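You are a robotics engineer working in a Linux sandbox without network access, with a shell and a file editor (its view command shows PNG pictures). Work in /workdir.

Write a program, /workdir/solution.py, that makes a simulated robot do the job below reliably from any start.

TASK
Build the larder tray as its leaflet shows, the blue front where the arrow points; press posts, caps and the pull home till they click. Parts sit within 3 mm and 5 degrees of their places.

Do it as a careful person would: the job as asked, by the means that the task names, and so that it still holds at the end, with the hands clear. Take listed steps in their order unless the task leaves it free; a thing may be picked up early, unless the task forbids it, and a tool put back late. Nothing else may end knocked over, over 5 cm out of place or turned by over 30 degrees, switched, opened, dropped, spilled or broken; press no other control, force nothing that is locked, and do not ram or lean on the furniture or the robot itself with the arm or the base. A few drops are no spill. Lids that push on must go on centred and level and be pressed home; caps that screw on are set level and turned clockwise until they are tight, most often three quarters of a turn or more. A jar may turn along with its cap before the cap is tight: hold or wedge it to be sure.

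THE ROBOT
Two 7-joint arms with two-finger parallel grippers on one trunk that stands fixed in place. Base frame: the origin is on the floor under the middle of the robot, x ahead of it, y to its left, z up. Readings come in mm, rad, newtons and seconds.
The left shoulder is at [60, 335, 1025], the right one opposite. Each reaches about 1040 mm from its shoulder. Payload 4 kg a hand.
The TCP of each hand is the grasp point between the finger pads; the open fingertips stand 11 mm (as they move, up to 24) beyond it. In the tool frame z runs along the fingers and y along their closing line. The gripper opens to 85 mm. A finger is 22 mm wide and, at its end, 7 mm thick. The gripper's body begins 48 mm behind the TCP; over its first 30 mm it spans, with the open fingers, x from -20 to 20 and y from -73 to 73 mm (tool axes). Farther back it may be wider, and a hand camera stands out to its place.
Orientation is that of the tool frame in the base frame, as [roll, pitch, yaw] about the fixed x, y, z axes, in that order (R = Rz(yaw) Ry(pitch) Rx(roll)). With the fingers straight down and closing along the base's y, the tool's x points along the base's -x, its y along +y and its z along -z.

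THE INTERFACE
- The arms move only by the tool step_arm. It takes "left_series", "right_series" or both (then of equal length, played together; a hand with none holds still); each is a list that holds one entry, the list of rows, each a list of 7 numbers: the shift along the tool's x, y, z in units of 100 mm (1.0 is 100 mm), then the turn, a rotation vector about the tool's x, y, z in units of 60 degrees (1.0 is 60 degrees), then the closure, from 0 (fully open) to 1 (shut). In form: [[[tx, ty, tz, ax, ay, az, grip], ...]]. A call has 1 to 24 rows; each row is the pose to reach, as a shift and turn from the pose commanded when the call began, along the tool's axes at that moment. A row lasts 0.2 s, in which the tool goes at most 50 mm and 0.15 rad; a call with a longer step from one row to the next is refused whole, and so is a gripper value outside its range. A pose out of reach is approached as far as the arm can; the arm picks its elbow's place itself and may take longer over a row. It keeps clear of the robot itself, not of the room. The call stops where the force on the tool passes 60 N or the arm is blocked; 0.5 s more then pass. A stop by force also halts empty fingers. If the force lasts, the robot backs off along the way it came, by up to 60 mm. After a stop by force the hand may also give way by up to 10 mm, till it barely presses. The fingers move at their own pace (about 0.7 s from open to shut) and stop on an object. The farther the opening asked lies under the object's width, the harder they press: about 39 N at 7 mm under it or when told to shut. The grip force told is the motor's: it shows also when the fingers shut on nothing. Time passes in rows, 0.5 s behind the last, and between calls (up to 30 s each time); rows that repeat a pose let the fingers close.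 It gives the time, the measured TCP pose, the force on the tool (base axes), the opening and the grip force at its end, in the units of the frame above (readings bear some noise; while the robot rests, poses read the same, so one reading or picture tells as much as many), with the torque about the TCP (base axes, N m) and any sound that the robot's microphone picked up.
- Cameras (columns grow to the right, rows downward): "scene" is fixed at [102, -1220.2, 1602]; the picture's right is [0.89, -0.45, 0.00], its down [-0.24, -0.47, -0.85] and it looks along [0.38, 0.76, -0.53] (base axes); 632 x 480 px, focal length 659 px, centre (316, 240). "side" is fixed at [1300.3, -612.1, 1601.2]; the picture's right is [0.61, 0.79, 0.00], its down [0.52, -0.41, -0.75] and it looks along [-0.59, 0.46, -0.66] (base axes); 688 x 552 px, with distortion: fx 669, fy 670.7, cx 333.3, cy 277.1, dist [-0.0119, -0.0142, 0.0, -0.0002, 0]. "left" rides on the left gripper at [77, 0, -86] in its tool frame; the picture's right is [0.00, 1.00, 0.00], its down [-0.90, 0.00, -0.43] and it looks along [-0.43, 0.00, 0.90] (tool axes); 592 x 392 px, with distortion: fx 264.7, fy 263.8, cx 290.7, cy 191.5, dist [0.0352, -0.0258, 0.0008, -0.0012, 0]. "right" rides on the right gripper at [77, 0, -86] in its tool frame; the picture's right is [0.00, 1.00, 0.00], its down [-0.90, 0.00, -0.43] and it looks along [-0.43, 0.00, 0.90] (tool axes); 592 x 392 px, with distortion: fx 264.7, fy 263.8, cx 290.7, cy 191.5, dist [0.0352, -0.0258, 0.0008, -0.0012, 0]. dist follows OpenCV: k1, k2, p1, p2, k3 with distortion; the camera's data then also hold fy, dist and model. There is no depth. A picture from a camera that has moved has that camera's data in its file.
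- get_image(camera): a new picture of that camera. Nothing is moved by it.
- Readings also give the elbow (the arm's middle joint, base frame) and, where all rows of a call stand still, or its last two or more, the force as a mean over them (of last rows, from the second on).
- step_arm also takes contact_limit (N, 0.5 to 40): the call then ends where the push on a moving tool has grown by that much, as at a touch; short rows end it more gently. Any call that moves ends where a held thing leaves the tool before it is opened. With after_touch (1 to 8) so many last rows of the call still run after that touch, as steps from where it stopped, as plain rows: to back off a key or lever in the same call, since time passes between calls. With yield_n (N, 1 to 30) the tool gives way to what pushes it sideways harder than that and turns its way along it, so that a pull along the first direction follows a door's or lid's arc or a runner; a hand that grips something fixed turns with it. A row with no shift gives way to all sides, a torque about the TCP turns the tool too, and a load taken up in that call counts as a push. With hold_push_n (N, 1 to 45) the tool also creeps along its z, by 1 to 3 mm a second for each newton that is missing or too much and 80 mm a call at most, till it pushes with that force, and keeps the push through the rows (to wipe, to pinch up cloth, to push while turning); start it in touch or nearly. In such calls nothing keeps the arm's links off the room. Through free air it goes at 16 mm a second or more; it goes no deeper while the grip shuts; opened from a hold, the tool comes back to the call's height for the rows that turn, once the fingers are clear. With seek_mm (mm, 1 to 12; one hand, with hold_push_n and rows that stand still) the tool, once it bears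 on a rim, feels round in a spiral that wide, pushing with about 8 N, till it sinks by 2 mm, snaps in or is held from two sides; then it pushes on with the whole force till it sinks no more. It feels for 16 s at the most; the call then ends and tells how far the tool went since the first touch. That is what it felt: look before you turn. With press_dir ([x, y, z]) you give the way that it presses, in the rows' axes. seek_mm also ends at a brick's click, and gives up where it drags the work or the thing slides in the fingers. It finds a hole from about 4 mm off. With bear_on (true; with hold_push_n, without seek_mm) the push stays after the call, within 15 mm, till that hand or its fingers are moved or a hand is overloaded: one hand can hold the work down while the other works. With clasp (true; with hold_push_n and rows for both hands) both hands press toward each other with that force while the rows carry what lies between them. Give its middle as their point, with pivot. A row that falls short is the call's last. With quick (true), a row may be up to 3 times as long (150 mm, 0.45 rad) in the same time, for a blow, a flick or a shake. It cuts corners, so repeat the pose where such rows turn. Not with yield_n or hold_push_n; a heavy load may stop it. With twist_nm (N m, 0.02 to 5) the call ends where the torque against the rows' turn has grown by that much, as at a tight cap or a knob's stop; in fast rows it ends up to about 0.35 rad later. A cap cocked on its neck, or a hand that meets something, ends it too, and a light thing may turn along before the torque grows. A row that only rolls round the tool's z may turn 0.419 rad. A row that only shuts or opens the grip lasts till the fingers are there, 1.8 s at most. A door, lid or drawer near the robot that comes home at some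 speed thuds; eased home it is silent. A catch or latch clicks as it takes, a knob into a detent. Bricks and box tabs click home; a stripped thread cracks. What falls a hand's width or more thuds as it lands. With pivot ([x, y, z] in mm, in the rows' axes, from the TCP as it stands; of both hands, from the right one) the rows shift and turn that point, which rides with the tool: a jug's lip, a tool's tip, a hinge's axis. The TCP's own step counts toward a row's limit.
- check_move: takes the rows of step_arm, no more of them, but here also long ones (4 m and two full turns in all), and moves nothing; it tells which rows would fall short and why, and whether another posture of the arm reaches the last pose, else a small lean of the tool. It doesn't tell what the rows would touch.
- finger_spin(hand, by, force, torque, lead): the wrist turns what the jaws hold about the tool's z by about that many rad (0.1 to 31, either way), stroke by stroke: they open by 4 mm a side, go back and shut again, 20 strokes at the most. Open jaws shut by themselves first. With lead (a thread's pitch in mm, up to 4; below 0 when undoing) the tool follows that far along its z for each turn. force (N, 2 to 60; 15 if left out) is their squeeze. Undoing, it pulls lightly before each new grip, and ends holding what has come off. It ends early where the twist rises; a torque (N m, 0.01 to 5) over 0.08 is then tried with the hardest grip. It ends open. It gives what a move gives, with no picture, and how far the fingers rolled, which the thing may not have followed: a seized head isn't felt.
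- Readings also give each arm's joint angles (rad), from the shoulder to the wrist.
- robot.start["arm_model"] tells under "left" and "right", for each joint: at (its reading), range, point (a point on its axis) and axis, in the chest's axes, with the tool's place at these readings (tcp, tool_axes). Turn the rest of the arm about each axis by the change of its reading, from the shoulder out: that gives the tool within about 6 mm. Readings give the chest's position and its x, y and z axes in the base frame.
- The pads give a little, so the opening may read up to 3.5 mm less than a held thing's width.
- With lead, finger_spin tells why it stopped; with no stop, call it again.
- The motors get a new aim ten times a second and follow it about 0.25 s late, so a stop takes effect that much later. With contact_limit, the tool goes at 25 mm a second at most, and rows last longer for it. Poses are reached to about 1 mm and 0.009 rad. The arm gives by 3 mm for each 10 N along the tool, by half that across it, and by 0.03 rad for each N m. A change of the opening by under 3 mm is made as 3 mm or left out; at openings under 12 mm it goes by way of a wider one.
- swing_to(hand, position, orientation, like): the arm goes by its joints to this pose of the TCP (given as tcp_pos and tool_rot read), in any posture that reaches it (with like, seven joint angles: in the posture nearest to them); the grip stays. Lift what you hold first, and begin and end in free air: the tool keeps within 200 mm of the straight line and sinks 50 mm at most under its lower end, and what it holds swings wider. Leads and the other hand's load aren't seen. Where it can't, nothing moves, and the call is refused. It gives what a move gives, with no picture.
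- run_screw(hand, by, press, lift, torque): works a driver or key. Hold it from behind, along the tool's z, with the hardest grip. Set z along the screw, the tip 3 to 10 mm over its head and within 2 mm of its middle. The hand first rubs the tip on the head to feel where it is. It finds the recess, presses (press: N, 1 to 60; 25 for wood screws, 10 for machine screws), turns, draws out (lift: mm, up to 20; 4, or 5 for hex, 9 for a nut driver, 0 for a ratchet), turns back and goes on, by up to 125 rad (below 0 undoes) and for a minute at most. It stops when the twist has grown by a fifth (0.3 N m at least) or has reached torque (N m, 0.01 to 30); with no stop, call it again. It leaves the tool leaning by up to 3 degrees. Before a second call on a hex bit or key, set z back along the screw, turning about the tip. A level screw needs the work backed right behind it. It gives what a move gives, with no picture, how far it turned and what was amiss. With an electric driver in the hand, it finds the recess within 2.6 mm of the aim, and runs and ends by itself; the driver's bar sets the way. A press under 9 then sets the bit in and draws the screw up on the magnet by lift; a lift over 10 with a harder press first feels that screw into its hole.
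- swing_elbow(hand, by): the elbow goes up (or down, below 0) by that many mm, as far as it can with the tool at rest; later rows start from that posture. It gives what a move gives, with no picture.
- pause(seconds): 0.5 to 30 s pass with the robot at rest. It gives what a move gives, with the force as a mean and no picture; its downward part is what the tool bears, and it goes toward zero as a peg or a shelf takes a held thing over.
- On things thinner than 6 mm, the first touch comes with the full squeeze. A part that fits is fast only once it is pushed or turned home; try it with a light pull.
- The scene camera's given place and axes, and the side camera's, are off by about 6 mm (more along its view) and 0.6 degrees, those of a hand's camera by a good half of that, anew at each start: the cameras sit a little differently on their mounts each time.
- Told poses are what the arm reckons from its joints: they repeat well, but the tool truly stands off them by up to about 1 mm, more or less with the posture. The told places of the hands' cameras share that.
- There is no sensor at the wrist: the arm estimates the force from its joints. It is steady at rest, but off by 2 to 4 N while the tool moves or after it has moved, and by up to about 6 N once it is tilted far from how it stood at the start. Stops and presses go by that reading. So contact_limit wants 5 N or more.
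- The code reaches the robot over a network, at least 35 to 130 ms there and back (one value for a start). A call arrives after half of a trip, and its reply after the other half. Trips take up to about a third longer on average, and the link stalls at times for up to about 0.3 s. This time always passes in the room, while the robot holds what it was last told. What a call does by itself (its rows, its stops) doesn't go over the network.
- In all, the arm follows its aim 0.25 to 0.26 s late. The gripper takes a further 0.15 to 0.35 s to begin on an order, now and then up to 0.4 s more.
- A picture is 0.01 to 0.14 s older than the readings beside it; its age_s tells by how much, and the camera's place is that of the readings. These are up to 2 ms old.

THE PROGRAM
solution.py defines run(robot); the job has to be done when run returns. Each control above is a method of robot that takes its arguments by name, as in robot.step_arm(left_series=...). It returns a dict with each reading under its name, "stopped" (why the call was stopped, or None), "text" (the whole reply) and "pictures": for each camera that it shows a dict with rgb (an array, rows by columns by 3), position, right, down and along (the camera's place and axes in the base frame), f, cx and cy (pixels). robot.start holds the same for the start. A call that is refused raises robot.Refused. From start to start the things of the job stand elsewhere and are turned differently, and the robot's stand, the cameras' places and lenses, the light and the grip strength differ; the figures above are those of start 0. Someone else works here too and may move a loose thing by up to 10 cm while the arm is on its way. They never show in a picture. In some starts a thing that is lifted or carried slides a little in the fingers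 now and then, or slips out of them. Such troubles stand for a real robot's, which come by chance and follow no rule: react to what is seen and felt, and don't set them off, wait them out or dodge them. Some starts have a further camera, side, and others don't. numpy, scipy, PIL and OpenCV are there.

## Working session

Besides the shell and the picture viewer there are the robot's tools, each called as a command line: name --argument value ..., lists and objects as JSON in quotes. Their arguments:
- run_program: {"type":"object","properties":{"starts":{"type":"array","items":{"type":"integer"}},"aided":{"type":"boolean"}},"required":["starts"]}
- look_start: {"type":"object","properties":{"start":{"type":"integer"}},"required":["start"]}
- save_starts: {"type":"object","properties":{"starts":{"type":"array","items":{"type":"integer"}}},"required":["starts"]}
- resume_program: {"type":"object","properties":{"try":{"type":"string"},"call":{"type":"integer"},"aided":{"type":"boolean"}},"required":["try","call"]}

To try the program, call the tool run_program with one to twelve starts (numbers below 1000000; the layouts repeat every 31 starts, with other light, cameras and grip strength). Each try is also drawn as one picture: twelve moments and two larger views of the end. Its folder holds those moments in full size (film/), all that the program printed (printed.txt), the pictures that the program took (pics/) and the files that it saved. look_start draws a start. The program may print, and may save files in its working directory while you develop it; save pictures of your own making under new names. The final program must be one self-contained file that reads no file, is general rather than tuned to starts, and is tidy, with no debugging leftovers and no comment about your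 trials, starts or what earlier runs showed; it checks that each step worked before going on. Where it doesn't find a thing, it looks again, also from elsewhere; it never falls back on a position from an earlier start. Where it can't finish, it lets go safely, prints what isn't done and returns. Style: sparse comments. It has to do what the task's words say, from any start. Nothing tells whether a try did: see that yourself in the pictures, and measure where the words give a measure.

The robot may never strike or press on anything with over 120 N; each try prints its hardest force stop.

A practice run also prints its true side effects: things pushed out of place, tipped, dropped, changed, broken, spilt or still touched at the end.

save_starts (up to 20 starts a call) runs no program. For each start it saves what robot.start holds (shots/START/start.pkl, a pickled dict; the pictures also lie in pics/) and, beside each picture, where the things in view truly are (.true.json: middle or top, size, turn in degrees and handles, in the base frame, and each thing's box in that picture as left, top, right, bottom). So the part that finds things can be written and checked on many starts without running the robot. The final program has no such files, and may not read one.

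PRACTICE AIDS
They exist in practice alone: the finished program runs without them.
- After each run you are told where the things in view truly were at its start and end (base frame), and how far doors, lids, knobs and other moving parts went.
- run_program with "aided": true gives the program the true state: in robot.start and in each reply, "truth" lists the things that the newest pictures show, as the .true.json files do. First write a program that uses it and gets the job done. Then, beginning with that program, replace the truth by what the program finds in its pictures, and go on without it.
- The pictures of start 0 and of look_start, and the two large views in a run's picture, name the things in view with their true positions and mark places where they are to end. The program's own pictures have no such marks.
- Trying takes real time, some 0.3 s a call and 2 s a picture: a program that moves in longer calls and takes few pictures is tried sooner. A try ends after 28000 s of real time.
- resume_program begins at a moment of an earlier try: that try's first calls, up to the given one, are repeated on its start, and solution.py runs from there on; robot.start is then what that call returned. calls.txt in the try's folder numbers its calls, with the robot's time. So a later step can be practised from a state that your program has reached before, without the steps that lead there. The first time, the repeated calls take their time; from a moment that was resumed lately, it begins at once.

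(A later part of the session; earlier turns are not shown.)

```bash
cd /workdir; sed -n 1,500p w/src/d_job.py
```

```text
# ---------------------------------------------------------------- grips

HOVER = 14    # over the first gate, where a held part is measured
FAINT_MATCH, POOR_MATCH, FAIR_MATCH, GOOD_MATCH = 0.3, 0.45, 0.6, 0.72    # shares of a part's edges that are found where they should be
LOOKOUTS = [(-150, -330), (-150, -60), (20, -470), (160, 0), (140, -330), (-150, 300), (20, 470), (140, 330)]
SLANTS = [(-30, 60, 300), (0, 72, 300), (45, 72, 300), (90, 72, 300), (90, 45, 260), (40, 45, 260)]    # bearing, pitch, distance
PAD = np.array([(x, 0, -z) for x in np.linspace(-10, 10, 11) for z in np.r_[0.5:8, 9:37:2]])    # from the fingertip


@dataclass(eq=False)
class Grip:
    cost: float
    pose: np.ndarray     # of the tool in the part's frame
    patch: np.ndarray    # middle of the contact
    roll: float          # of the hand against the part, till the jaws have turned it
    width: float
    opening: float

    def __post_init__(self):
        self.approach = about(self.patch, turn(X, self.roll)) @ self.pose


@dataclass
class Plan:
    cost: float
    arm: Arm
    grip: Grip
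    goal: np.ndarray = None    # None if the part must change hands first
    way: np.ndarray = None     # from the part to where the hand comes from
    lift: np.ndarray = None
    drag: np.ndarray = None    # of the part, before it is gripped


def cheapest(plans):
    return min(filter(None, plans), key=lambda plan: plan.cost, default=None)


@functools.lru_cache(None)
def grip_pose(kind, pitch, depth):
    """Tool pose in the part's frame with the pads centred on it, and the middle of their contact."""
    length = tip(kind.thick)
    tool = at(0, 0, kind.top - depth + 11 * abs(math.sin(pitch * DEG))) @ lean(pitch) @ at(z=-length)
    pad = apply(tool, [(x, 0, length - z) for x in np.linspace(-11, 11, 12) for z in np.linspace(0, 37, 25)])
    patch = pad[(pad[:, Z] < kind.top) & (pad[:, Z] > kind.low[Z])].mean(0)
    return at(-patch[X]) @ tool, at(z=patch[Z])


@functools.lru_cache(None)
def grips(kind):
    """The grips from above with which a part can be mounted."""
    sides, found = [turn(Z, angle) for angle in ((0, 180) if len(kind.turns) < 4 else kind.turns)], []
    sides += [CAP_FLIP @ side for side in sides if kind is CAP]
    for pitch, depth, offset, side, roll in itertools.product(kind.pitches, kind.depths, kind.offsets, sides, kind.rolls):
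        tool, patch = side @ at(offset) @ np.array(grip_pose(kind, pitch, depth))
        cost = 0.3 * abs(pitch - 20) + 0.3 * abs(offset) + 26 * (1 - depth / kind.depths[0]) + 1.5 * abs(roll)
        found.append(Grip(cost, tool, patch, roll, kind.thick, kind.thick + 9 + 0.3 * abs(roll)))
    return found


def odd_grip(kind, numbers, may_roll):
    """A grip from any side, or None. Numbers in [-1, 1] choose its axis, side, place, direction, roll and play."""
    axes = np.nonzero(kind.half < 31)[0]
    axis = axes[int((numbers[0] + 1) / 2.001 * len(axes))]
    point = kind.middle + numbers[2:5] * (kind.half + 1) * (np.arange(3) != axis)
    tips = at(*point) @ (turn(Z, 90), at(), turn(X, 90))[axis] @ turn(Z, 180 * (numbers[1] > 0)) @ turn(Y, 200 * numbers[5])
    width, roll = 2 * kind.half[axis], 65 * numbers[6] * abs(numbers[6]) * may_roll
    touch = np.all([within(apply(tips @ at(y=sign * (width / 2 - 1)), PAD), kind.solids) for sign in SIGNS], 0)
    areas = touch * np.where(PAD[:, Z] > -8, 2, 4)
    if areas.sum() < 60:
        return None
    patch = tips @ at(*np.average(PAD, 0, areas))
    lever = norm(patch[:3, 3] - kind.middle)
    cost = (2000 + 25 * lever) / areas.sum() + 0.1 * lever + abs(roll) * (0.5 if width < 7 else 1.2)
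    grip = Grip(cost, tips @ at(z=-tip(width)), patch, roll, width, round(width + 10 + 4 * numbers[7] + 0.2 * abs(roll)))
    hands = np.concatenate([grip.approach @ hand_solids(grip.opening), grip.pose @ hand_solids(round(width) + 4)])
    return grip if grip.opening <= 85 and gap(hands, kind.solids, 2) > 1.5 else None


def upright(kind, grip):
    """The grip on a part that looks alike several ways up, told so that it comes from above."""
    return replace(grip, pose=min((kind.turned(X, angle) @ grip.pose for angle in kind.tumbles), key=lambda pose: pose[Z, Z]))


def compatible(a, b):
    """Whether two hands can come to these grips, and leave them, one after the other."""
    return all(gap(a.pose @ at(z=-i) @ hand_solids(round(a.width) + 10), b.pose @ at(z=-j) @ hand_solids(round(b.width) + 14)) > room
               for i, j, room in ((0, 0, 7), (0, 30, 7), (30, 0, 7), (90, 0, 30), (0, 80, 30)))


def raised(seat, height):
    return seat @ at(z=height) if seat[Z, Z] > 0.9 else at(z=height) @ seat


def over_seat(arm, kind, seat, hold, height, spare=0):
    """Tool pose that holds the part at a height over its seat.

    If that is out of reach, the part leans towards the robot, as far as its play and the spare degrees allow.
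    """
    engaged = np.clip(kind.gates[-1] - height, 0, kind.top)
    for roll in np.arange(0, math.atan2(kind.play, max(engaged, 12)) / DEG + spare + 0.01, 0.25):
        tools = [raised(seat, height) @ about(at(z=engaged / 2), turn(X, sign * roll)) @ inv(hold) for sign in SIGNS]
        tool = min(tools, key=lambda tool: norm(arm.stretch(tool)))
        if norm(arm.stretch(tool)) <= REACH:
            break
    return tool


def release_height(arm, kind, seat, hold, world):
    """How far down the hand can go with the part; a pane slides the rest of the way in its grooves."""
    for height in range(0, 66 if kind is PANE else 1, 3):
        tool = over_seat(arm, kind, seat, hold, height)
        if arm.reaches(tool) and gap(arm.hand(tool, kind.thick + 9), world) > (5 if kind is PANE else 1.5):
            return height
    return None


def delivery_cost(arm, kind, seat, grip, world, room=6):
    if (seat @ grip)[Z, Z] > -0.3 or norm(arm.stretch(seat @ grip)) > REACH + 30:
        return math.inf
    hover = over_seat(arm, kind, seat, inv(grip), kind.gates[0] + HOVER + 10)
    height = release_height(arm, kind, seat, inv(grip), world) if arm.easy(hover) else None
    if height is None:
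        return math.inf
    last = over_seat(arm, kind, seat, inv(grip), height)
    room = min(room, gap(arm.hand(last, kind.thick + 9), world))
    return 0.5 * height + 3 * apart(seat @ grip, last)[1] + 2 * max(0, 6 - room) + arm.effort(last)


# ---------------------------------------------------------------- the job

class Job:
    def __init__(self, robot):
        self.robot = Link(robot)
        self.arms = [Arm(self.robot, 'left'), Arm(self.robot, 'right')]
        self.base = Thing('base', BASE)
        self.fixtures = Thing('fixtures', FIXTURES, ORANGE)
        self.parts = [Thing(*entry) for entry in LEAFLET]
        self.last_view = {}
        self.handled = None
        self.returning = False
        self.rng = np.random.default_rng(0)
        self.tried = []    # tool poses at which the present step has gripped already
        self.vain_presses = 0

    @property
    def board(self):
        return self.fixtures.pose

    def other(self, arm):
        return self.arms[arm is self.arms[0]]

    def things(self, *without):
        return [t for t in (self.base, self.fixtures, *self.parts) if t.pose is not None and t not in without]

    def solids(self, *without):
        return np.concatenate([boxes((0, 1, 0, 1, 0, 1))] + [thing.solids for thing in self.things(*without)])

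    # -------- moving

    def route(self, arm, goal):
        """Poses that lead to the goal clear of everything: straight, or up, across and down."""
        other = self.other(arm)
        world, rival = self.solids(arm.load), np.concatenate([other.hand(), other.links()])

        def room(tool):
            body = arm.whole(tool)
            return min(gap(body, world), gap(body, rival) - 12)

        def leg(a, b, needed):
            poses = [arm.drawn_in(pose) for pose in steps(a, b, 13, 2.7)]
            return poses[2::3] + poses[-1:] if all(room(pose) > needed for pose in poses[::-1]) else None

        start = arm.aim
        tight = min(12, room(start) - 1), np.clip(gap(arm.body(goal), world) - 1, 1, 12)
        if room(arm.drawn_in(goal)) <= tight[1]:
            return None
        low = min(start[2, 3], goal[2, 3])
        for height in low + np.arange(0, 360, 20):
            a, b = (at(z=max(0, height - pose[2, 3])) @ pose for pose in (start, goal))
            across = room(arm.drawn_in(a)) > 12 and leg(a, b, 12)
            legs = across and [leg(start, a, tight[0]), across, leg(b, goal, tight[1])]
            if legs and all(legs):
                return legs[0][:len(legs[0]) * (height > start[2, 3])] + across + legs[2][:len(legs[2]) * (height > goal[2, 3])]
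        return None

    def try_travel(self, arm, goal):
        if max(apart(arm.aim, goal)) < 1:
            return True
        poses = self.route(arm, goal)
        if not poses or not arm.can_follow(poses):
            return False
        arm.move(*poses, speed=48)
        return True

    def travel(self, arm, goal):
        if self.try_travel(arm, goal):
            return
        for each in (self.other(arm), arm):
            if each is arm or not each.load:
                self.park(each)
                if self.try_travel(arm, goal):
                    return
        raise Setback(f'no free way for the {arm.name} arm')

    def reach(self, arm, goal):
        """Travels with an empty hand, by way of the plain posture if the wrist is or gets tangled."""
        if not arm.tangled():
            self.travel(arm, goal)
        if arm.tangled():
            self.park(arm)
            self.travel(arm, goal)

    def park(self, arm):
        """Takes the arm out of the way and gives it its plain posture."""
        other = self.other(arm)
        for _ in range(2):
            arrived, rise = self.try_travel(arm, arm.park), at(z=max(0, arm.park[Z, 3] - arm.aim[Z, 3]))
            if arrived or any(self.try_travel(arm, arm.drawn_in(at(-back, arm.side * out) @ rise @ arm.aim))
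                              for back, out in ((100, 150), (100, 0), (0, 0), (0, -100))):
                break
            self.try_travel(arm, arm.drawn_in(arm.aim @ at(z=-100)))
            if not other.load:
                self.try_travel(other, other.park)
        else:
            raise Setback(f'the {arm.name} arm cannot withdraw')
        if not arm.load and (not arrived or abs(arm.joints[[2, 4, 6]]).max() > 0.9):
            arm.swing_home()

    def set_jaws(self, arm, opening):
        """Opens or shuts an empty hand, away from where it is if something stands in the fingers' way."""
        sweep = np.concatenate([arm.hand(opening=width) for width in np.linspace(arm.opening, opening, 7)])
        if gap(sweep, self.solids()) < 3:
            self.park(arm)
        arm.jaws(opening)

    def open_wide(self, arm):
        if arm.opening < 80 and not arm.load:
            self.set_jaws(arm, 85)

    # -------- looking

    def hands(self, arm):
        return np.concatenate([arm.hand()[:-1], self.other(arm).hand(), self.other(arm).links()])

    def look(self, arm):
        for _ in range(3):
            picture = self.robot('get_image', camera=arm.name)['pictures'][arm.name]
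            if norm(picture['position'] - apply(arm.told, arm.mount)) < 1.8:    # else the arm was still on its way
                break
            arm.read(self.robot('pause', seconds=0.5))
        self.last_view[arm] = View(arm, picture, self.hands(arm))
        return self.last_view[arm]

    def overlook(self, point, distance):
        """A picture of the place from above, by the nearer hand if it can get there."""
        for arm in sorted(self.arms, key=lambda arm: norm(arm.shoulder - point)):
            self.park(self.other(arm))
            for pitch in (20, 35):
                if self.try_travel(arm, arm.drawn_in(aimed(point, distance, lean(pitch)))):
                    self.open_wide(arm)
                    return self.look(arm)
        raise Setback('no hand can look over the table')

    def look_round(self, point, distance, part=None):
        """Pictures of a place from up to three sides."""
        arm = min(self.arms, key=lambda arm: norm(arm.shoulder - point))
        world, screens, options, views, rays = self.solids(), self.solids(part), [], [], []
        for bearing, roll, pitch in itertools.product((-50, -25, 0, 25, 50), (-35, -18, 0, 18, 35), (5, 25, 45, 60)):
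            tool = aimed(point, distance, turn(Z, bearing) @ turn(X, roll) @ lean(pitch))
            eye = (tool @ CAMERA)[:3, 3]
            if arm.easy(tool) and gap(arm.hand(tool, 85), world) > 20:
                blind = hidden(eye, point + CUBE * [10, 10, 2] + [0, 0, 4], screens, 0).mean()
                options.append((tool, unit(eye - point), 300 * blind))

        def cost(option):
            tool, ray, blind = option
            alike = sum(max(0, 55 - math.acos(min(1, ray @ other)) / DEG) for other in rays)
            return arm.effort(tool) + 0.1 * apart(arm.aim, tool)[1] + 60 * abs(ray[Z] - 0.83) + alike + blind

        self.park(self.other(arm))
        if arm.tangled():
            self.park(arm)
        while options and len(views) < 3:
            options.sort(key=cost)
            tool, ray, _ = options.pop(0)
            if self.try_travel(arm, tool):
                self.open_wide(arm)
                views.append(self.look(arm))
                rays.append(ray)
        return views

    def locate_cap(self, spot):
        """The pose of the cap that lies at the spot, or None."""
        views = self.look_round(spot, 160)
        if len(views) < 2:
            return None
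        cap = Thing('cap', CAP, pose=guess_cap(views, spot, self.board))
        share = adjust(views, [([cap], cap.pose, spread(2, 2, 2, 4, 4, 4))], self.solids, (2.5, 2, 1.5))[cap]
        drop = min(np.arange(-6, 6.1, 0.25), key=lambda z: abs(gap(at(z=-z) @ cap.solids, self.solids())))
        return right_way_up(views, at(z=-drop) @ cap.pose) if share > 0.55 and abs(drop) < 5 else None

    def loose_caps(self):
        """Looks over the table for the caps whose place is not known; returns those whose place then is."""
        caps = [part for part in self.parts if part.kind is CAP and not part.done]
        lost = [cap for cap in caps if cap.pose is None]
        for x, y in LOOKOUTS:
            if lost:
                view = self.overlook(apply(self.board, [x, y, BOARD_TOP]), 330)
                for spot in grey_spots(view, self.board, self.solids()):
                    if lost and all(norm(cap.centre - spot) > 20 for cap in caps if cap not in lost):
                        lost[0].pose = self.locate_cap(spot)
                        lost = [cap for cap in caps if cap.pose is None]
        return [cap for cap in caps if cap not in lost]

    def settle(self, views, part):
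        """Fits a roughly known part, trying it every way up. Returns the share of its edges that match."""
        self.fit_tray(views)
        kind, rough, world, fits = part.kind, part.pose, self.solids(part), []
        floors = np.concatenate([self.base.solids, self.fixtures.solids[:2]])
        for yaw, pitch in itertools.product((0, 180), range(0, 360, 30 if kind is PULL else 180)):
            part.pose = rough @ kind.turned(Z, yaw) @ kind.turned(Y, pitch)
            for sigma in (spread(3, 3, 3, 3, 3, 3), spread(1, 1, 1, 1, 1, 1)):
                sigma[3:] *= np.minimum(1, 50 / np.sqrt(kind.half @ kind.half - kind.half ** 2))
                frame = part.pose @ at(*kind.middle)
                search(views, part, world, frame, sigma, 12)
                share = adjust(views, [([part], frame, 2 * sigma)], self.solids, (2.5, 2, 1.5))[part]
                if not fits and kind.half[X] > 40:
                    slide(views, part, world)
                    rough = part.pose
            if not part.near(self.board, part.home) and not part.near(self.base.pose, part.seat):
                part.pose = at(z=min(3, -gap(part.solids, floors, 0))) @ part.pose
                share *= -5 < gap(part.solids, world) < 6
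            fits.append(((share - 0.5) * sum(len(view.visible(part, world)[0]) for view in views), share, part.pose))
        _, share, pose = max(fits, key=lambda fit: fit[0])
        part.pose = max((pose @ kind.turned(X, angle) for angle in kind.tumbles), key=lambda pose: pose[Z, Z])
        if kind is CAP:
            part.pose = right_way_up(views, part.pose)
        return share

    def find_again(self, part):
        """Looks for the part round the place where it was last, then all over the table."""
        frame, spots, best = self.board, LOOKOUTS, (0.55, None)
        likely = [self.base.pose @ part.seat] + ([] if part.home is None else [frame @ part.home])
        if part.pose is not None:
            likely.append(part.pose)
            last = np.clip(apply(inv(frame), part.centre)[:2], *TABLE)
            spots = [last] if part.kind is CAP else [last, *spots]    # loose_caps searches on for a cap
        for x, y in spots:
            part.pose, views, clues = None, [], []
            for distance in (300, max(180, 1.6 * part.kind.half[X])):
                spot = apply(frame, [x, y, 30]) if part.pose is None else part.centre
                views += self.look_round(spot, distance, part)
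                clues += [Clues(view, part, frame, self.things(part)) for view in views[len(clues):]]
                if clues:
                    part.pose = guess_part(clues, frame, self.solids(part), likely)
                    likely.append(part.pose)
            share = self.settle(views, part) if clues else 0
            if share > 0.65:
                return
            if share > best[0] and len(spots) > 1:
                best = share, part.pose
        part.pose = best[1]
        if part.pose is None and part.kind is not CAP:
            raise Setback(f'{part.name} is lost')

    def sort_panels(self):
        """Takes the blue one of the two panels for the front. Their top edges show the colour best."""
        back, front = [part for part in self.parts if part.kind is PANEL]
        edge = [[(x, y, PANEL.top) for y in (-2, 0, 2)] for x in range(-70, 41, 5)]
        for distance in (240, 300, 200):
            view = self.overlook((back.centre + front.centre) / 2 + [-20, 0, 45], distance)
            lead = np.median(np.subtract(*(blueness(view.colour(apply(p.pose, edge))).max(1) for p in (front, back))))
            if lead < -0.06:
                back.home, front.home, back.pose, front.pose = front.home, back.home, front.pose, back.pose
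            if abs(lead) > 0.06:
                return
        raise Setback('the blue front was not found')

    def find_base(self):
        for arm in self.arms:
            arm.jaws(85)
            arm.swing_home()
        for arm, x, inward in [(arm, x, inward) for x, inward in ((110, 370), (40, 170)) for arm in self.arms]:
            self.travel(arm, at(x, -arm.side * inward, 30) @ arm.park)
            views = [self.look(arm)]
            self.base.pose = guess_base(views[0])
            search(views, self.base, self.solids(self.base), self.base.pose, spread(5, 5, 12, 0, 0, 2))
            group = [self.base], self.base.pose, spread(9, 9, 20, 0, 0, 3)
            if adjust(views, [group], self.solids, (5, 3, 2))[self.base] > 0.6:
                return views
            self.base.pose = None
            self.park(arm)
        raise Setback('the base plate was not found')

    def calibrate(self):
        """Finds the base plate and, from several views of it, how each camera sits on its hand and how its joints are off."""
        views = self.find_base()
        for rise, enough in ((0, 0.7), (40, 0.6)):
            self.lay_out(self.base.pose[Z, 3])
            middle = self.base.pose[:3, 3]
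            for arm in self.arms:
                spun = [at(*middle + [-75, 40 * arm.side, 165]) @ lean(8) @ turn(Z, spin) for spin in (-60, 60)]
                slanted = [aimed(middle + [0, 0, 30], distance, lean(pitch, -arm.side * bearing)) for bearing, pitch, distance in SLANTS]
                for tool in [aimed(middle, 280, lean(25)), *spun, *slanted]:
                    if self.try_travel(arm, at(z=rise) @ tool):
                        views.append(self.look(arm))
                self.park(arm)
            group = [self.base], self.base.pose, spread(9, 9, 9, 0, 0, 1)
            share = adjust(views, [group], self.solids, (12, 9, 7, 5, 3, 2, 1.5), calibrate=True)[self.base]
            if share > enough and len(views) > 12:
                return self.lay_out(self.base.pose[Z, 3])
        raise Setback('the cameras could not be calibrated')

    def lay_out(self, height):
        """Takes the board to lie under the base plate, and the parts that are not in work to be in their places."""
        self.fixtures.pose = levelled(self.base.pose, height)
        for part in self.parts:
            if part.done:
                part.pose = self.base.pose @ part.seat
            elif part.home is not None and part is not self.handled:
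                part.pose = self.board @ part.home

    def tray(self):
        """The base and the posts that are fast in it, as a group to fit."""
        posts = [part for part in self.parts if part.done and part.kind is POST]
        return [self.base, *posts], self.base.pose, spread(0.8, 0.8, 0, 0, 0, 0.2)

    def fit_tray(self, views):
        """Fits the tray. If it matches badly, it may have been pushed or tipped onto its frame: searches for it then."""
        if adjust(views, [self.tray()], self.solids, (4, 2))[self.base] > 0.8 or len(views) < 2:
            return
        done, height, last = [part for part in self.parts if part.done], self.board[Z, 3], self.base.pose
        tray, others = Thing('tray', assembly(done), pose=last), self.solids(self.base, self.fixtures, *done)
        if sum(len(view.visible(tray, others)[0]) for view in views) < 300:
            return
        bar = max(0.55, 0.15 + adjust(views, [([tray], last, spread(0.3, 0.3, 0, 0, 0, 0.1))], lambda _: others, (2, 1.5))[tray])
        for start, sigma in ((levelled(last, height), spread(10, 10, 0, 0, 0, 1.5)), (last, spread(10, 10, 4, 2, 2.5, 1.5))):
            tray.pose = start
            search(views, tray, others, start, sigma, 18)
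            share = adjust(views, [([tray], start, sigma)], lambda _: others, (2.5, 1.5))[tray]
            if share > bar:
                self.base.pose, bar = tray.pose, share + 0.12
                self.lay_out(height)
        adjust(views, [self.tray()], self.solids, (4, 2))

    def fit(self, views, part, frame, sigma, good=GOOD_MATCH, least=POOR_MATCH):
        """Fits a part near its expected pose, together with the tray; tells whether it was there."""
        self.fit_tray(views)
        expected = part.pose
        best = least, expected
        for widen in (1, 3, 7):
            part.pose = expected
            search(views, part, self.solids(part), frame, sigma * widen, 3 + 3 * widen)
            share = adjust(views, [self.tray(), ([part], frame, sigma * widen)], self.solids, (2.5, 2, 1.5))[part]
            if share > best[0] + 0.03:
                best = share, part.pose
            if best[0] > good:
                break
        part.pose = best[1]
        return best[0] > least

    def measure(self, arm, afresh=False):
        """Finds how the held part sits in the fingers."""
        part, views = arm.load, [self.look(each) for each in self.arms]
        play = arm.pose @ at(z=12), spread(2.5, 0.6, 2.5, 0.5, 2, 0.4)
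        seen = self.fit(views, part, *play)
        if afresh and slide(views, part, self.solids(part)):
            seen = self.fit(views, part, *play)
        if not seen:
            raise Setback(f'{part.name} was not seen in the fingers')
        arm.hold = inv(arm.pose) @ part.pose

    def watch(self, arm, part, tools):
        """Sends the other hand to where its camera best shows the part that arm holds at these poses."""
        helper, world = self.other(arm), self.solids(part)
        ghosts = [Thing(part.name, part.kind, pose=tool @ arm.hold) for tool in tools]
        busy = [np.concatenate([arm.hand(tool), arm.links(tool)]) for tool in tools]
        own = [self.last_view[arm].imagined(tool, arm.hand(tool)[:-1]) for tool in tools]
        taken = np.concatenate([*busy, *(ghost.solids for ghost in ghosts), arm.hand(at(z=60) @ tools[0]), arm.links()])
        target, options = np.mean([ghost.centre for ghost in ghosts], 0), []
        for bearing, pitch, distance in itertools.product(range(-30, 106, 15), (48, 60, 72), (210, 260, 330, 420)):
            tool = aimed(target, distance, lean(pitch, -helper.side * bearing))
            hand = helper.hand(tool, 85)
            if helper.easy(tool) and gap(hand, world) > 15 and gap(np.concatenate([hand, helper.links(tool)]), taken) > 30:
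                views = [self.last_view[helper].imagined(tool, np.concatenate([hand[:-1], b])) for b in busy]
                options.append((sum(doubt(pair, ghost, world) for *pair, ghost in zip(own, views, ghosts)), tool))
        self.open_wide(helper)
        if not any(self.try_travel(helper, tool) for _, tool in sorted(options, key=lambda option: option[0])[:20]):
            raise Setback(f'{part.name} cannot be watched')

    # -------- handling

    def seats(self, part):
        return [(0, part.seat @ turn(Z, angle)) for angle in part.kind.turns]

    def homes(self, part):
        return [(0, inv(self.base.pose) @ self.board @ part.home @ turn(Z, angle)) for angle in part.kind.turns]

    def resting_places(self):
        """Free places on the board for a cap: upright or, at a price, on its edge."""
```

```bash
cd /workdir; sed -n 500,983p w/src/d_job.py
```

```text
        """Free places on the board for a cap: upright or, at a price, on its edge."""
        turns = [turn(Z, angle) for angle in CAP.turns]
        on_edge = [a @ at(6, 0, CAP.high[X]) @ turn(Y, -90) @ b for a in turns for b in turns]
        spots = [at(-150, y, BOARD_TOP) for y in range(-360, 361, 60)]
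        return [(price + 0.04 * abs(spot[1, 3] - best), inv(self.base.pose) @ self.board @ spot @ pose) for spot in spots
                if gap(self.board @ spot @ boxes((-25, 25, -38, 38, 2, 30)), self.solids()) > 0
                for price, best, poses in ((0, 0, turns), (60, -300, on_edge)) for pose in poses]

    def repeats(self, tool):
        return sum(max(apart(tool, earlier)) < 18 for earlier in self.tried)

    def plan(self, part, goals, world=None):
        """The easiest way to take the part straight to one of the goals, each a price and a pose in the kit's frame."""
        kind, options, best = part.kind, [], None
        world = self.solids(part) if world is None else world
        for grip, arm in itertools.product(grips(kind), self.arms):
            tool = part.pose @ grip.approach
            if tool[Z, Z] < -0.3 and arm.easy(tool) and arm.reaches(shifted(tool, upward(tool), 60)) and self.repeats(tool) < 3:
                options.append((grip.cost + arm.effort(tool) + 10 * self.repeats(tool), arm, tool, grip))
        for first, arm, tool, grip in sorted(options, key=lambda option: option[0]):
            if best and first >= best.cost:
                break
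            way, other = upward(tool), self.other(arm)
            path = [tool, shifted(tool, way, 25), shifted(tool, way, 60), at(z=35) @ shifted(tool, way, 60)]
            room = gap(np.concatenate([arm.hand(tool, grip.width), *(arm.hand(pose, grip.opening) for pose in path)]), world)
            if room < 1.5 or gap(arm.whole(path[2]), other.whole(other.park)) < 35:
                continue
            for price, goal in goals:
                seat = self.base.pose @ goal
                swing = apart(tool, seat @ grip.pose)[1]
                cost = first + price + 0.05 * swing
                if swing < 140 and not (best and cost >= best.cost):
                    cost += delivery_cost(arm, kind, seat, grip.pose, world, room)
                    best = cheapest([best, cost < math.inf and Plan(cost, arm, grip, goal, way, np.array([0, 0, 1]))])
        return best

    def deliveries(self, arm, part, goals):
        """The plans by which the arm could mount the part if it were handed to it, cheapest first."""
        kind, world, plans = part.kind, self.solids(part), []
        for grip, (price, goal) in itertools.product(grips(kind), goals):
            cost = math.inf if grip.roll else grip.cost + price + delivery_cost(arm, kind, self.base.pose @ goal, grip.pose, world)
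            if cost < math.inf:
                plans += [Plan(cost, arm, replace(grip, pose=kind.turned(X, angle) @ grip.pose), goal) for angle in kind.tumbles]
        return sorted(plans, key=lambda plan: plan.cost)

    def fingertips(self, part, points):
        """Yields the arms and poses that put shut fingertips on the first point and have room at the others too."""
        world = self.solids(part)
        for arm, pitch, yaw in itertools.product(self.arms, range(15, 55, 5), (0, 45, 90)):
            slant = lean(pitch, heading(self.base.pose) - arm.side * yaw) @ at(11, 0, -tip(0))
            tools = [at(*point) @ slant for point in points]
            if all(arm.easy(at(z=25) @ tool) and arm.reaches(tool) and gap(arm.hand(tool, 0), world) > 1.5 for tool in tools):
                yield arm, tools[0]

    def drag_line(self, part, drag):
        """The way of the part's top if it can be dragged so far and still rests on something, else None."""
        world, rise = self.solids(part), abs(part.pose[Z, :3])
        shifts = np.outer(np.linspace(0, 1, 2 + int(norm(drag) / 20)), drag)
        end = at(*drag - [0, 0, 3.5]) @ part.pose @ at(*part.kind.middle) @ np.diag([*part.kind.half, 1])
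        halves = [end @ at(*0.6 * sign * axis) @ np.diag([*1 - 0.6 * axis, 1]) for axis in np.eye(3)[rise < 0.5] for sign in SIGNS]
        spot = apply(inv(self.board), end[:3, 3])[:2]
        line = part.centre + [0, 0, part.kind.half[rise.argmax()] / rise.max()] + shifts
        sound = (rise.max() > 0.95 and (spot > TABLE[0] + 25).all() and (spot < TABLE[1] - 25).all()
                 and all(gap(at(*shift + [0, 0, 2.5]) @ part.solids, world) > -1 for shift in shifts[1:])
                 and all(gap(half[None], world) < 0 for half in halves) and any(self.fingertips(part, line)))
        return line if sound else None

    def rescue(self, part, goals, reach=0):
        """Searches for a way to lift a part from wherever it has fallen, best so that the other hand can take it over.

        With a reach, the part may first be dragged by up to that distance.
        """
        world, elite = self.solids(part), []
        takers = {arm: self.deliveries(self.other(arm), part, goals)[:300:7] for arm in self.arms}
        draggable = functools.lru_cache(None)(lambda *drag: self.drag_line(part, np.array(drag)) is not None)
        slotted = part.kind.top > 40 and part.pose[Z, Z] > 0.98    # then it cannot follow a rolled hand

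        def rate(numbers, bar):
            grip, arm = odd_grip(part.kind, numbers, not slotted), self.arms[int(numbers[8] > 0)]
            if not grip or grip.cost > bar or (part.pose @ grip.approach)[Z, Z] > -0.15:
                return None
            drag = np.r_[3 * np.round(reach / 3 * numbers[11:] * abs(numbers[11:])), 0]
            tool, solids = at(*drag) @ part.pose @ grip.approach, at(*drag) @ part.solids
            way, lift, back = -tool[:3, Z], unit([*0.6 * numbers[9:11] ** 3, 1]), tool @ at(z=-60)
            strain = sum(arm.excess(pose, (75, 112, 140)) for pose in (tool, back, shifted(tool, lift, 40)))
            cost = grip.cost + arm.effort(tool) + 30 * (1 - lift[Z]) + 40 * self.repeats(tool) + 3 * strain + 0.05 * norm(drag)
            if cost > bar:
                return None
            poses = [shifted(tool, way, mm) for mm in (0, 15, 35, 60)] + [at(z=mm) @ back for mm in (20, 50)]
            hands = [arm.hand(pose, grip.opening) for pose in poses]
            hands += [arm.hand(shifted(tool, lift, mm), grip.width + 2) for mm in (0, 12, 30, 55)]
            ample = 7 if reach else 4
            room = min(gap(np.concatenate(hands), world, ample), gap(arm.links(back), world, 20) - 13)
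            graze = gap(np.concatenate([shifted(solids, lift, mm) for mm in (6, 14, 25, 40, 60)]), world, 0)
            sound = room > 0.6 and not strain
            cost += 3 * (ample - room) + 12 * max(0, 1.5 - room) - 4 * graze + 30 * (not sound)
            if cost > bar or reach and not draggable(*drag):
                return None
            cost += next((0.3 * plan.cost for plan in takers[arm] if compatible(grip, plan.grip)), 40)
            return cost, numbers, sound and Plan(cost, arm, grip, None, way, lift, drag)

        samples = self.rng.uniform(-1, 1, (40000 if reach else 12000, 13))
        for size in np.geomspace(0.25, 0.03, 20 if reach else 10):
            for numbers in samples:
                rating = rate(numbers, elite[-1][0] if len(elite) == 40 else math.inf)
                elite = sorted(elite + [rating] * bool(rating), key=lambda rating: rating[0])[:40]
            if not elite:
                break
            parents = np.array([numbers for _, numbers, _ in elite])[self.rng.integers(len(elite), size=600)]
            samples = np.clip(parents + self.rng.normal(size=parents.shape) * size * (self.rng.random(parents.shape) < 0.5), -1, 1)
        return cheapest(plan for _, _, plan in elite)

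    def touch(self, part, points):
        """Brings shut fingertips to just above the first point; returns the arm and its pose on that point."""
        options = list(self.fingertips(part, points))
        if not options:
            raise Setback(f'no fingertip can reach {part.name}')
        arm, tool = min(options, key=lambda option: sum(apart(option[0].aim, option[1])))
        self.set_jaws(arm, 0)
        self.travel(arm, at(z=25) @ tool)
        arm.move(at(z=2) @ tool, speed=8)
        return arm, tool

    def drag_clear(self, part, goals):
        """Draws a part that lies flat to where it can be gripped, with a fingertip on its top."""
        plan = self.rescue(part, goals, 150)
        if not plan:
            raise Setback(f'{part.name} cannot be gripped')
        arm, tool = self.touch(part, self.drag_line(part, plan.drag))
        end = at(*plan.drag) @ tool
        arm.move(arm.sunk(tool, 8), speed=3, touching=True)
        arm.move(arm.sunk(end, 8), speed=6, touching=True)
        arm.move(at(z=1) @ end, at(z=40) @ end, speed=10)
        part.pose = at(*plan.drag) @ part.pose

    def pick(self, part, goals):
        """Looks at the part from close by, grips it and lifts it. Returns the arm and the goal that its grip suits."""
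        self.handled = part
        for _ in range(3):
            plan, before = self.plan(part, goals) or self.rescue(part, goals), part.pose
            if not plan:
                self.drag_clear(part, goals)
                raise Setback(f'{part.name} had to be drawn clear')
            arm, grip = plan.arm, plan.grip
            self.tried.append(part.pose @ grip.approach)
            self.park(self.other(arm))
            self.set_jaws(arm, grip.opening)
            self.reach(arm, shifted(part.pose @ grip.approach, plan.way, 60))
            play = ((part.pose, spread(1, 1.5, 0.3, 0, 0, 0.7), FAIR_MATCH, FAINT_MATCH) if part.near(self.board, part.home) else
                    (at(*part.centre), spread(1.2, 1.2, 0.3, 0.3, 0.3, 1), GOOD_MATCH if part.kind is CAP else POOR_MATCH))
            if not self.fit([self.look(arm)], part, *play):
                raise Setback(f'{part.name} was not found')
            if max(apart(before, part.pose)) < 5:
                break
        tool, at_home = part.pose @ grip.approach, part.near(self.board, part.home)
        if not self.wrist_allows(plan, part):
            raise Setback(f'the wrist could not carry {part.name} from there')
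        arm.move(shifted(tool, plan.way, 30), speed=20, rest=0)
        blocked = arm.move(tool, speed=10, contact_limit=10) and apart(arm.pose, tool)[0] > 2.5
        if not blocked and arm.take(part, grip):
            lifts = [arm.drawn_in(shifted(arm.aim, plan.lift, mm)) for mm in range(28, 30 if at_home else 160, 20)]
            free = next((k for k, pose in enumerate(lifts) if gap(arm.body(pose), self.solids(part)) > 12), len(lifts))
            if not arm.move(*lifts[:free + 1], speed=10, contact_limit=8):
                return arm, plan.goal
            arm.move(tool, speed=5, touching=True)
            arm.let_go(plan.way)
            raise Setback(f'{part.name} is stuck')
        arm.move(shifted(tool, plan.way, 50), speed=15)
        raise Setback(f'the fingers missed {part.name}')

    def wrist_allows(self, plan, part):
        """A loaded hand cannot change its posture, so the way to the goal must be open before it grips."""
        arm = plan.arm
        if plan.goal is None:
            return True
        over = at(z=max(part.kind.gates) + HOVER) @ self.base.pose @ plan.goal @ upright(part.kind, plan.grip).pose
        lifted = at(z=max(0, over[Z, 3] - arm.aim[Z, 3])) @ arm.aim
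        if arm.can_follow([arm.drawn_in(pose) for pose in steps(lifted, over, 48, 8.2)], alone=True):
            return True
        self.park(arm)
        return False

    def meetings(self, giver, plans, refused):
        """Yields both hands' poses and a plan for passing the part on in the air, easiest first, none like a refused one."""
        part, taker, world, options = giver.load, self.other(giver), self.solids(giver.load), []
        spots = self.rng.uniform([-120, -250, 170], [-40, 250, 260], (2500, 3))
        middles = self.base.pose @ rigid(np.c_[spots, Rotation.random(len(spots), self.rng).as_rotvec()])
        for tool in middles @ inv(giver.hold @ at(*part.kind.middle)):
            if giver.easy(tool) and giver.easy(tool @ at(z=-90)) and gap(giver.whole(tool), world) > 25:
                first = giver.effort(tool) + np.dot(apart(giver.aim, tool), (0.03, 0.15))
                for plan in plans:
                    meet = tool @ giver.hold @ plan.grip.pose
                    if taker.easy(meet) and taker.easy(meet @ at(z=-80)):
                        options.append((first + plan.cost + taker.effort(meet) + 40 * self.repeats(meet), tool, meet, plan))
        for _, tool, meet, plan in sorted(options, key=lambda option: option[0]):
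            if any(apart(meet, other)[1] < 30 for other in refused):
                continue
            before, after = taker.whole(meet @ at(z=-80)), giver.whole(tool @ at(z=-90))
            if min(gap(before, giver.links(tool)), gap(after, taker.links(meet)), gap(before, world),
                   gap(taker.links(meet), giver.whole(tool)), gap(giver.links(tool @ at(z=-90)), taker.whole(meet))) > 35:
                yield tool, meet, plan

    def second_grips(self, giver, goals):
        """Plans for the other hand: in a grip for mounting the part, else in one that leaves room for such a grip."""
        part, taker, held = giver.load, self.other(giver), replace(giver.grip, pose=inv(giver.hold))
        plans = (plan for plan in self.deliveries(taker, part, goals) if compatible(held, plan.grip))
        yield list(itertools.islice(plans, 40))
        later = self.deliveries(giver, part, goals)[:40]
        odd = (odd_grip(part.kind, numbers, False) for numbers in self.rng.uniform(-1, 1, (5000, 8)))
        plans = (Plan(grip.cost, taker, grip) for grip in sorted(filter(None, odd), key=lambda grip: grip.cost)
                 if compatible(held, grip) and any(compatible(grip, plan.grip) for plan in later))
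        yield list(itertools.islice(plans, 40))

    def meet(self, giver, goals):
        """Brings the hands face to face; returns the plan for the second one."""
        part, taker, refused = giver.load, self.other(giver), []
        self.park(taker)
        for plans in filter(None, self.second_grips(giver, goals)):
            for tool, meet, plan in itertools.islice(self.meetings(giver, plans, refused), 30):
                if self.try_travel(giver, tool) and self.try_travel(taker, part.pose @ plan.grip.pose @ at(z=-80)):
                    self.tried.append(meet)
                    if self.wrist_allows(plan, part):
                        return plan
                    refused.append(meet)
        raise Setback(f'{part.name} cannot change hands')

    def hand_over(self, giver, goals):
        """Passes the held part to the other hand. Returns that arm and the goal that its grip suits."""
        part, taker = giver.load, self.other(giver)
        for _ in range(3):
            plan, expected = self.meet(giver, goals), giver.hold
            taker.jaws(plan.grip.width + 14)
            self.measure(giver, afresh=True)
            if compatible(replace(giver.grip, pose=inv(giver.hold)), plan.grip) and max(apart(expected, giver.hold)) < 12:
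                break
        else:
            raise Setback(f'{part.name} shifts in the fingers')
        tool = part.pose @ plan.grip.pose
        taker.move(tool @ at(z=-50), speed=15, rest=0)
        if taker.move(tool, speed=10, contact_limit=8) or not taker.take(part, upright(part.kind, plan.grip)):
            taker.move(tool @ at(z=-80), speed=15)
            raise Setback(f'the second hand missed {part.name}')
        giver.let_go(-giver.aim[:3, Z])
        giver.move(giver.aim @ at(z=-40), speed=20)
        return taker, plan.goal

    def bring(self, arm, goal, goals, gates):
        """Places the held part at the goal; without one, at whichever of the goals suits after a change of hands."""
        for _ in range(3):
            if goal is None:
                arm, goal = self.hand_over(arm, goals)
        if goal is None:
            raise Setback(f'no grip suits {arm.load.name}')
        self.place(arm, goal, gates)

    def skirt(self, arm, goal):
        """Carries a small part round the tray, not across it: no hand could fetch it out of a compartment."""
        start, end = (apply(inv(self.base.pose) @ tool @ arm.hold, arm.load.kind.middle) for tool in (arm.aim, goal))
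        corners = [np.array([x, y, end[Z]]) for x in (-135, 135) for y in (-195, 195)]
        ways = [np.array([start, *via, end]) for count in range(3) for via in itertools.permutations(corners, count)]
        inside = boxes((-85, 85, -145, 145, -99, 999))
        way = min(ways, key=lambda way: norm(np.diff(way, axis=0), axis=1).sum() + 100 * (way[:, X] > 100).sum()
                  + 1000 * sum(hidden(a, b[None], inside, 0)[0] for a, b in zip(way, way[1:])))
        for corner in way[1:-1]:
            self.try_travel(arm, arm.drawn_in(at(*self.base.pose[:3, :3] @ (corner - end)) @ goal))

    def height(self, part, goal):
        """How far the higher end of the part stands over the goal."""
        ends = [(x, 0, 0) for x in (part.kind.low[X], part.kind.high[X])]
        return apply(inv(self.base.pose @ goal) @ part.pose, ends)[:, Z].max()

    def sway(self, part, goal, gate):
        """How far along a cross divider the notch that it meets stands off: the long divider may lean in its groove."""
        if part.kind is not CROSS or gate != CROSS.gates[1]:
            return 0
        mate = next(other for other in self.parts if other.kind is LONG)
        seat = mate.pose = self.base.pose @ mate.seat
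        self.fit(list(self.last_view.values()), mate, seat @ at(z=2.5), spread(0.3, 0.2, 0.1, 6, 0, 0.1))
        sway = apply(inv(self.base.pose @ goal) @ mate.pose, [0, 0, gate])[X]
        mate.pose = seat
        return sway

    def place(self, arm, goal, gates):
        """Lowers the held part to the goal, seeing that it passes each gate, and lets go."""
        part, kind = arm.load, arm.load.kind

        def tool(height, x=0.0, y=0.0, swivel=0.0):
            seat = self.base.pose @ goal @ at(x, y) @ turn(Z, swivel / max(kind.high[X], 40) / DEG)
            return arm.drawn_in(over_seat(arm, kind, seat, arm.hold, height, spare=2))

        def passed(gate):
            if self.fast(part):
                return True
            self.measure(arm)
            return self.height(part, goal) < gate - 1.8

        hover, lowest = max(gates, default=8) + HOVER, min(gates, default=8) - 5
        if kind in (CAP, PULL):
            self.skirt(arm, tool(hover))
        self.travel(arm, tool(hover))
        self.watch(arm, part, [tool(hover), tool(lowest)])
        for look in range(3):
            self.measure(arm, afresh=not look)
            distance, angle = apart(arm.aim, tool(hover))
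            arm.move(tool(hover), speed=10)
            if distance < 2.5 and angle < 1:
                break
        astray = apart(tool(lowest) @ arm.hold, raised(self.base.pose @ goal, lowest))[0]
        if astray > 4 or gap(arm.hand(tool(lowest)), self.solids(part)) < -3:
            raise Setback(f'{part.name} sits too badly in the fingers')
        for gate in gates:
            for attempt in range(8):
                x = self.sway(part, goal, gate) if attempt else 0
                if attempt:
                    arm.move(at(z=7) @ arm.aim, speed=4, rest=attempt == 3)
                if attempt == 3:
                    self.measure(arm, afresh=True)
                arm.move(tool(gate + 2, x), speed=8, rest=2)
                arm.move(tool(gate - 5, x), speed=1.5, touching=True)
                if passed(gate):
                    break
                if attempt:
                    sizes = np.linspace(0.5, 1.5 + 0.4 * attempt, 22)
                    arm.move(*[tool(gate - 4.5, x + s * math.cos(k + attempt), s * math.sin(k + attempt), s * math.sin(0.45 * k))
                               for k, s in enumerate(sizes)], tool(gate - 4.5, x), touching=True)
                    if passed(gate):
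                        break
            else:
                raise Setback(f'{part.name} does not go in')
        end = release_height(arm, kind, self.base.pose @ goal, arm.hold, self.solids(part))
        end = end or (-1 if kind is not PANE or end == 0 else lowest - 7)
        arm.move(*[tool(h) for h in np.linspace(lowest, end, 3 + int((lowest - end) / 5))], speed=8, touching=True)
        arm.let_go()
        part.pose = self.base.pose @ goal

    def put_back(self, arm):
        """Returns the held part to its holder."""
        part, grip = arm.load, inv(arm.hold)

        def cost(goal):
            seat = self.base.pose @ goal
            return 0.05 * apart(arm.aim, seat @ grip)[1] + delivery_cost(arm, part.kind, seat, grip, self.solids(part))

        goal = min((goal for _, goal in self.homes(part)), key=cost)
        self.bring(arm, goal if cost(goal) < math.inf else None, self.homes(part), part.kind.holder)

    def set_down(self, arm):
        """Lowers the held part to the table beside the board and lets go."""
        spots = [self.board @ at(x, 510 * arm.side, 120) for x in (-40, -120, 40)]
        spot = max(spots, key=lambda spot: gap(spot @ boxes((-30, 30, -30, 30, -140, 0)), self.solids(arm.load), 8))
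        self.travel(arm, arm.drawn_in(at(*spot[:3, 3] - arm.load.centre) @ arm.aim))
        arm.move(arm.drawn_in(at(z=-160) @ arm.aim), speed=10, contact_limit=6)
        arm.let_go()

    def fast(self, part):
        return bool(part and part.kind.button) and self.robot.clicked

    def seated(self, part):
        """Whether the part is down in its seat, but for the last press. Grooves leave it no other place so near."""
        if part.pose is None:
            return False
        distance, angle = min((apart(self.base.pose @ seat, part.pose) for _, seat in self.seats(part)), key=sum)
        aside = norm(between(self.base.pose @ part.seat, part.pose)[:2])
        limits = (4.5, 6.3, 4.3, 4.5 / (1 + self.vain_presses)) if part.kind.button else (9, 10, 3, 9)
        return np.less((distance, angle, self.height(part, part.seat), aside), limits).all()

    def check(self, part):
        """Looks whether the part sits in its seat."""
        if not self.fit([self.look(arm) for arm in self.arms], part, part.pose, spread(1, 1, 2, 1.5, 1, 0.5), FAIR_MATCH):
            raise Setback(f'{part.name} is not in its place')
        if not self.seated(part):
            raise Setback(f'{part.name} does not sit right')

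    def press(self, part):
        """Presses on the part with shut fingertips till it clicks."""
        arm, tool = self.touch(part, [apply(part.pose, part.kind.button)])
        light = arm.sunk(tool, 9)
        arm.move(light, speed=3, touching=True)
        for force in range(17, 68, 5):
            if not self.robot.clicked:
                arm.move(*[arm.sunk(tool, force)] * 2, light, speed=49, touching=True)
        arm.move(at(z=1) @ tool, at(z=40) @ tool, speed=10)
        self.vain_presses = 0 if self.robot.clicked else self.vain_presses + 1
        if self.vain_presses:
            raise Setback(f'{part.name} did not click')

    # -------- the steps

    def regrip(self, cap):
        """Sets a cap down in a better place or position."""
        places = self.resting_places()
        self.bring(*self.pick(cap, places), places, ())
        spot, cap.pose = cap.centre, None
        cap.pose = self.locate_cap(spot)

    def clear_caps(self):
        """Moves the caps that no hand could take once the tray stands."""
        tray = self.base.pose @ boxes((-104, 104, -164, 164, 0, 110))
        world = np.concatenate([self.fixtures.solids, tray])
        for cap in self.loose_caps():
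            if not self.plan(cap, self.resting_places(), world) and self.plan(cap, self.resting_places()):
                self.regrip(cap)

    def choose_cap(self, part):
        """The caps are all alike: lets the one that is easiest to bring to this seat be the part."""
        for _ in range(4):
            caps = self.loose_caps()
            in_the_way = [cap for cap in caps if apart(self.base.pose @ part.seat, cap.pose)[0] < 25]
            plans = {cap: self.plan(cap, self.seats(part)) for cap in in_the_way or caps}
            if not plans:
                raise Setback(f'{part.name} was not found')
            if any(plans.values()):
                cap = min(filter(plans.get, plans), key=lambda cap: plans[cap].cost)
                part.pose, cap.pose = cap.pose, part.pose
                return
            self.regrip(max(plans, key=lambda cap: cap.pose[Z, Z]))
        raise Setback(f'{part.name} cannot be brought to its post')

    def mount(self, part):
        self.handled = part
        if not self.fast(part) and not self.seated(part):
            if part.kind is CAP:
                self.choose_cap(part)
            self.bring(*self.pick(part, self.seats(part)), self.seats(part), part.kind.gates)
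            part.seat, self.vain_presses = inv(self.base.pose) @ part.pose, 0
            if not self.fast(part):
                self.check(part)
        if part.kind.button:
            if not self.fast(part):
                self.press(part)
            part.pose = self.base.pose @ part.seat
        part.done = True

    def recover(self):
        """Frees the hands and finds out where the part is now."""
        for arm in self.arms:
            if self.fast(arm.load):
                arm.let_go()
            elif gap(arm.body(arm.pose), self.solids(arm.load)) < 15:
                arm.move(arm.drawn_in(shifted(arm.aim, upward(arm.aim), 30)), speed=10, contact_limit=15)
        for arm in self.arms:
            if arm.load and arm.load.home is not None and not self.returning:
                self.returning = True
                self.put_back(arm)
            elif arm.load:
                self.set_down(arm)
        self.returning = False
        if self.handled and not self.fast(self.handled):
            self.find_again(self.handled)

    def persist(self, step, tries=12):
        """Tries a step till it works, and puts things in order after each setback."""
        self.handled, self.tried, self.robot.clicked = None, [], False
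        for attempt in range(tries):
            try:
                if attempt:
                    self.recover()
                return step()
            except Setback as setback:
                print(f'Setback: {setback}')
        raise Setback('too many setbacks in one step')

    def build(self):
        self.calibrate()
        self.persist(self.sort_panels)
        self.persist(self.clear_caps)
        for part in self.parts:
            self.persist(functools.partial(self.mount, part))

    def withdraw(self, arm):
        if arm.load:
            self.set_down(arm)
        self.park(arm)


def run(robot):
    job = Job(robot)
    for step in (job.build, *(functools.partial(job.withdraw, arm) for arm in job.arms)):
        try:
            step()
        except Exception as error:
            print(f'Stopped: {error}')
    missing = [part.name for part in job.parts if not part.done]
    print(f'Not done: {", ".join(missing)}' if missing else 'The tray is built.')
```

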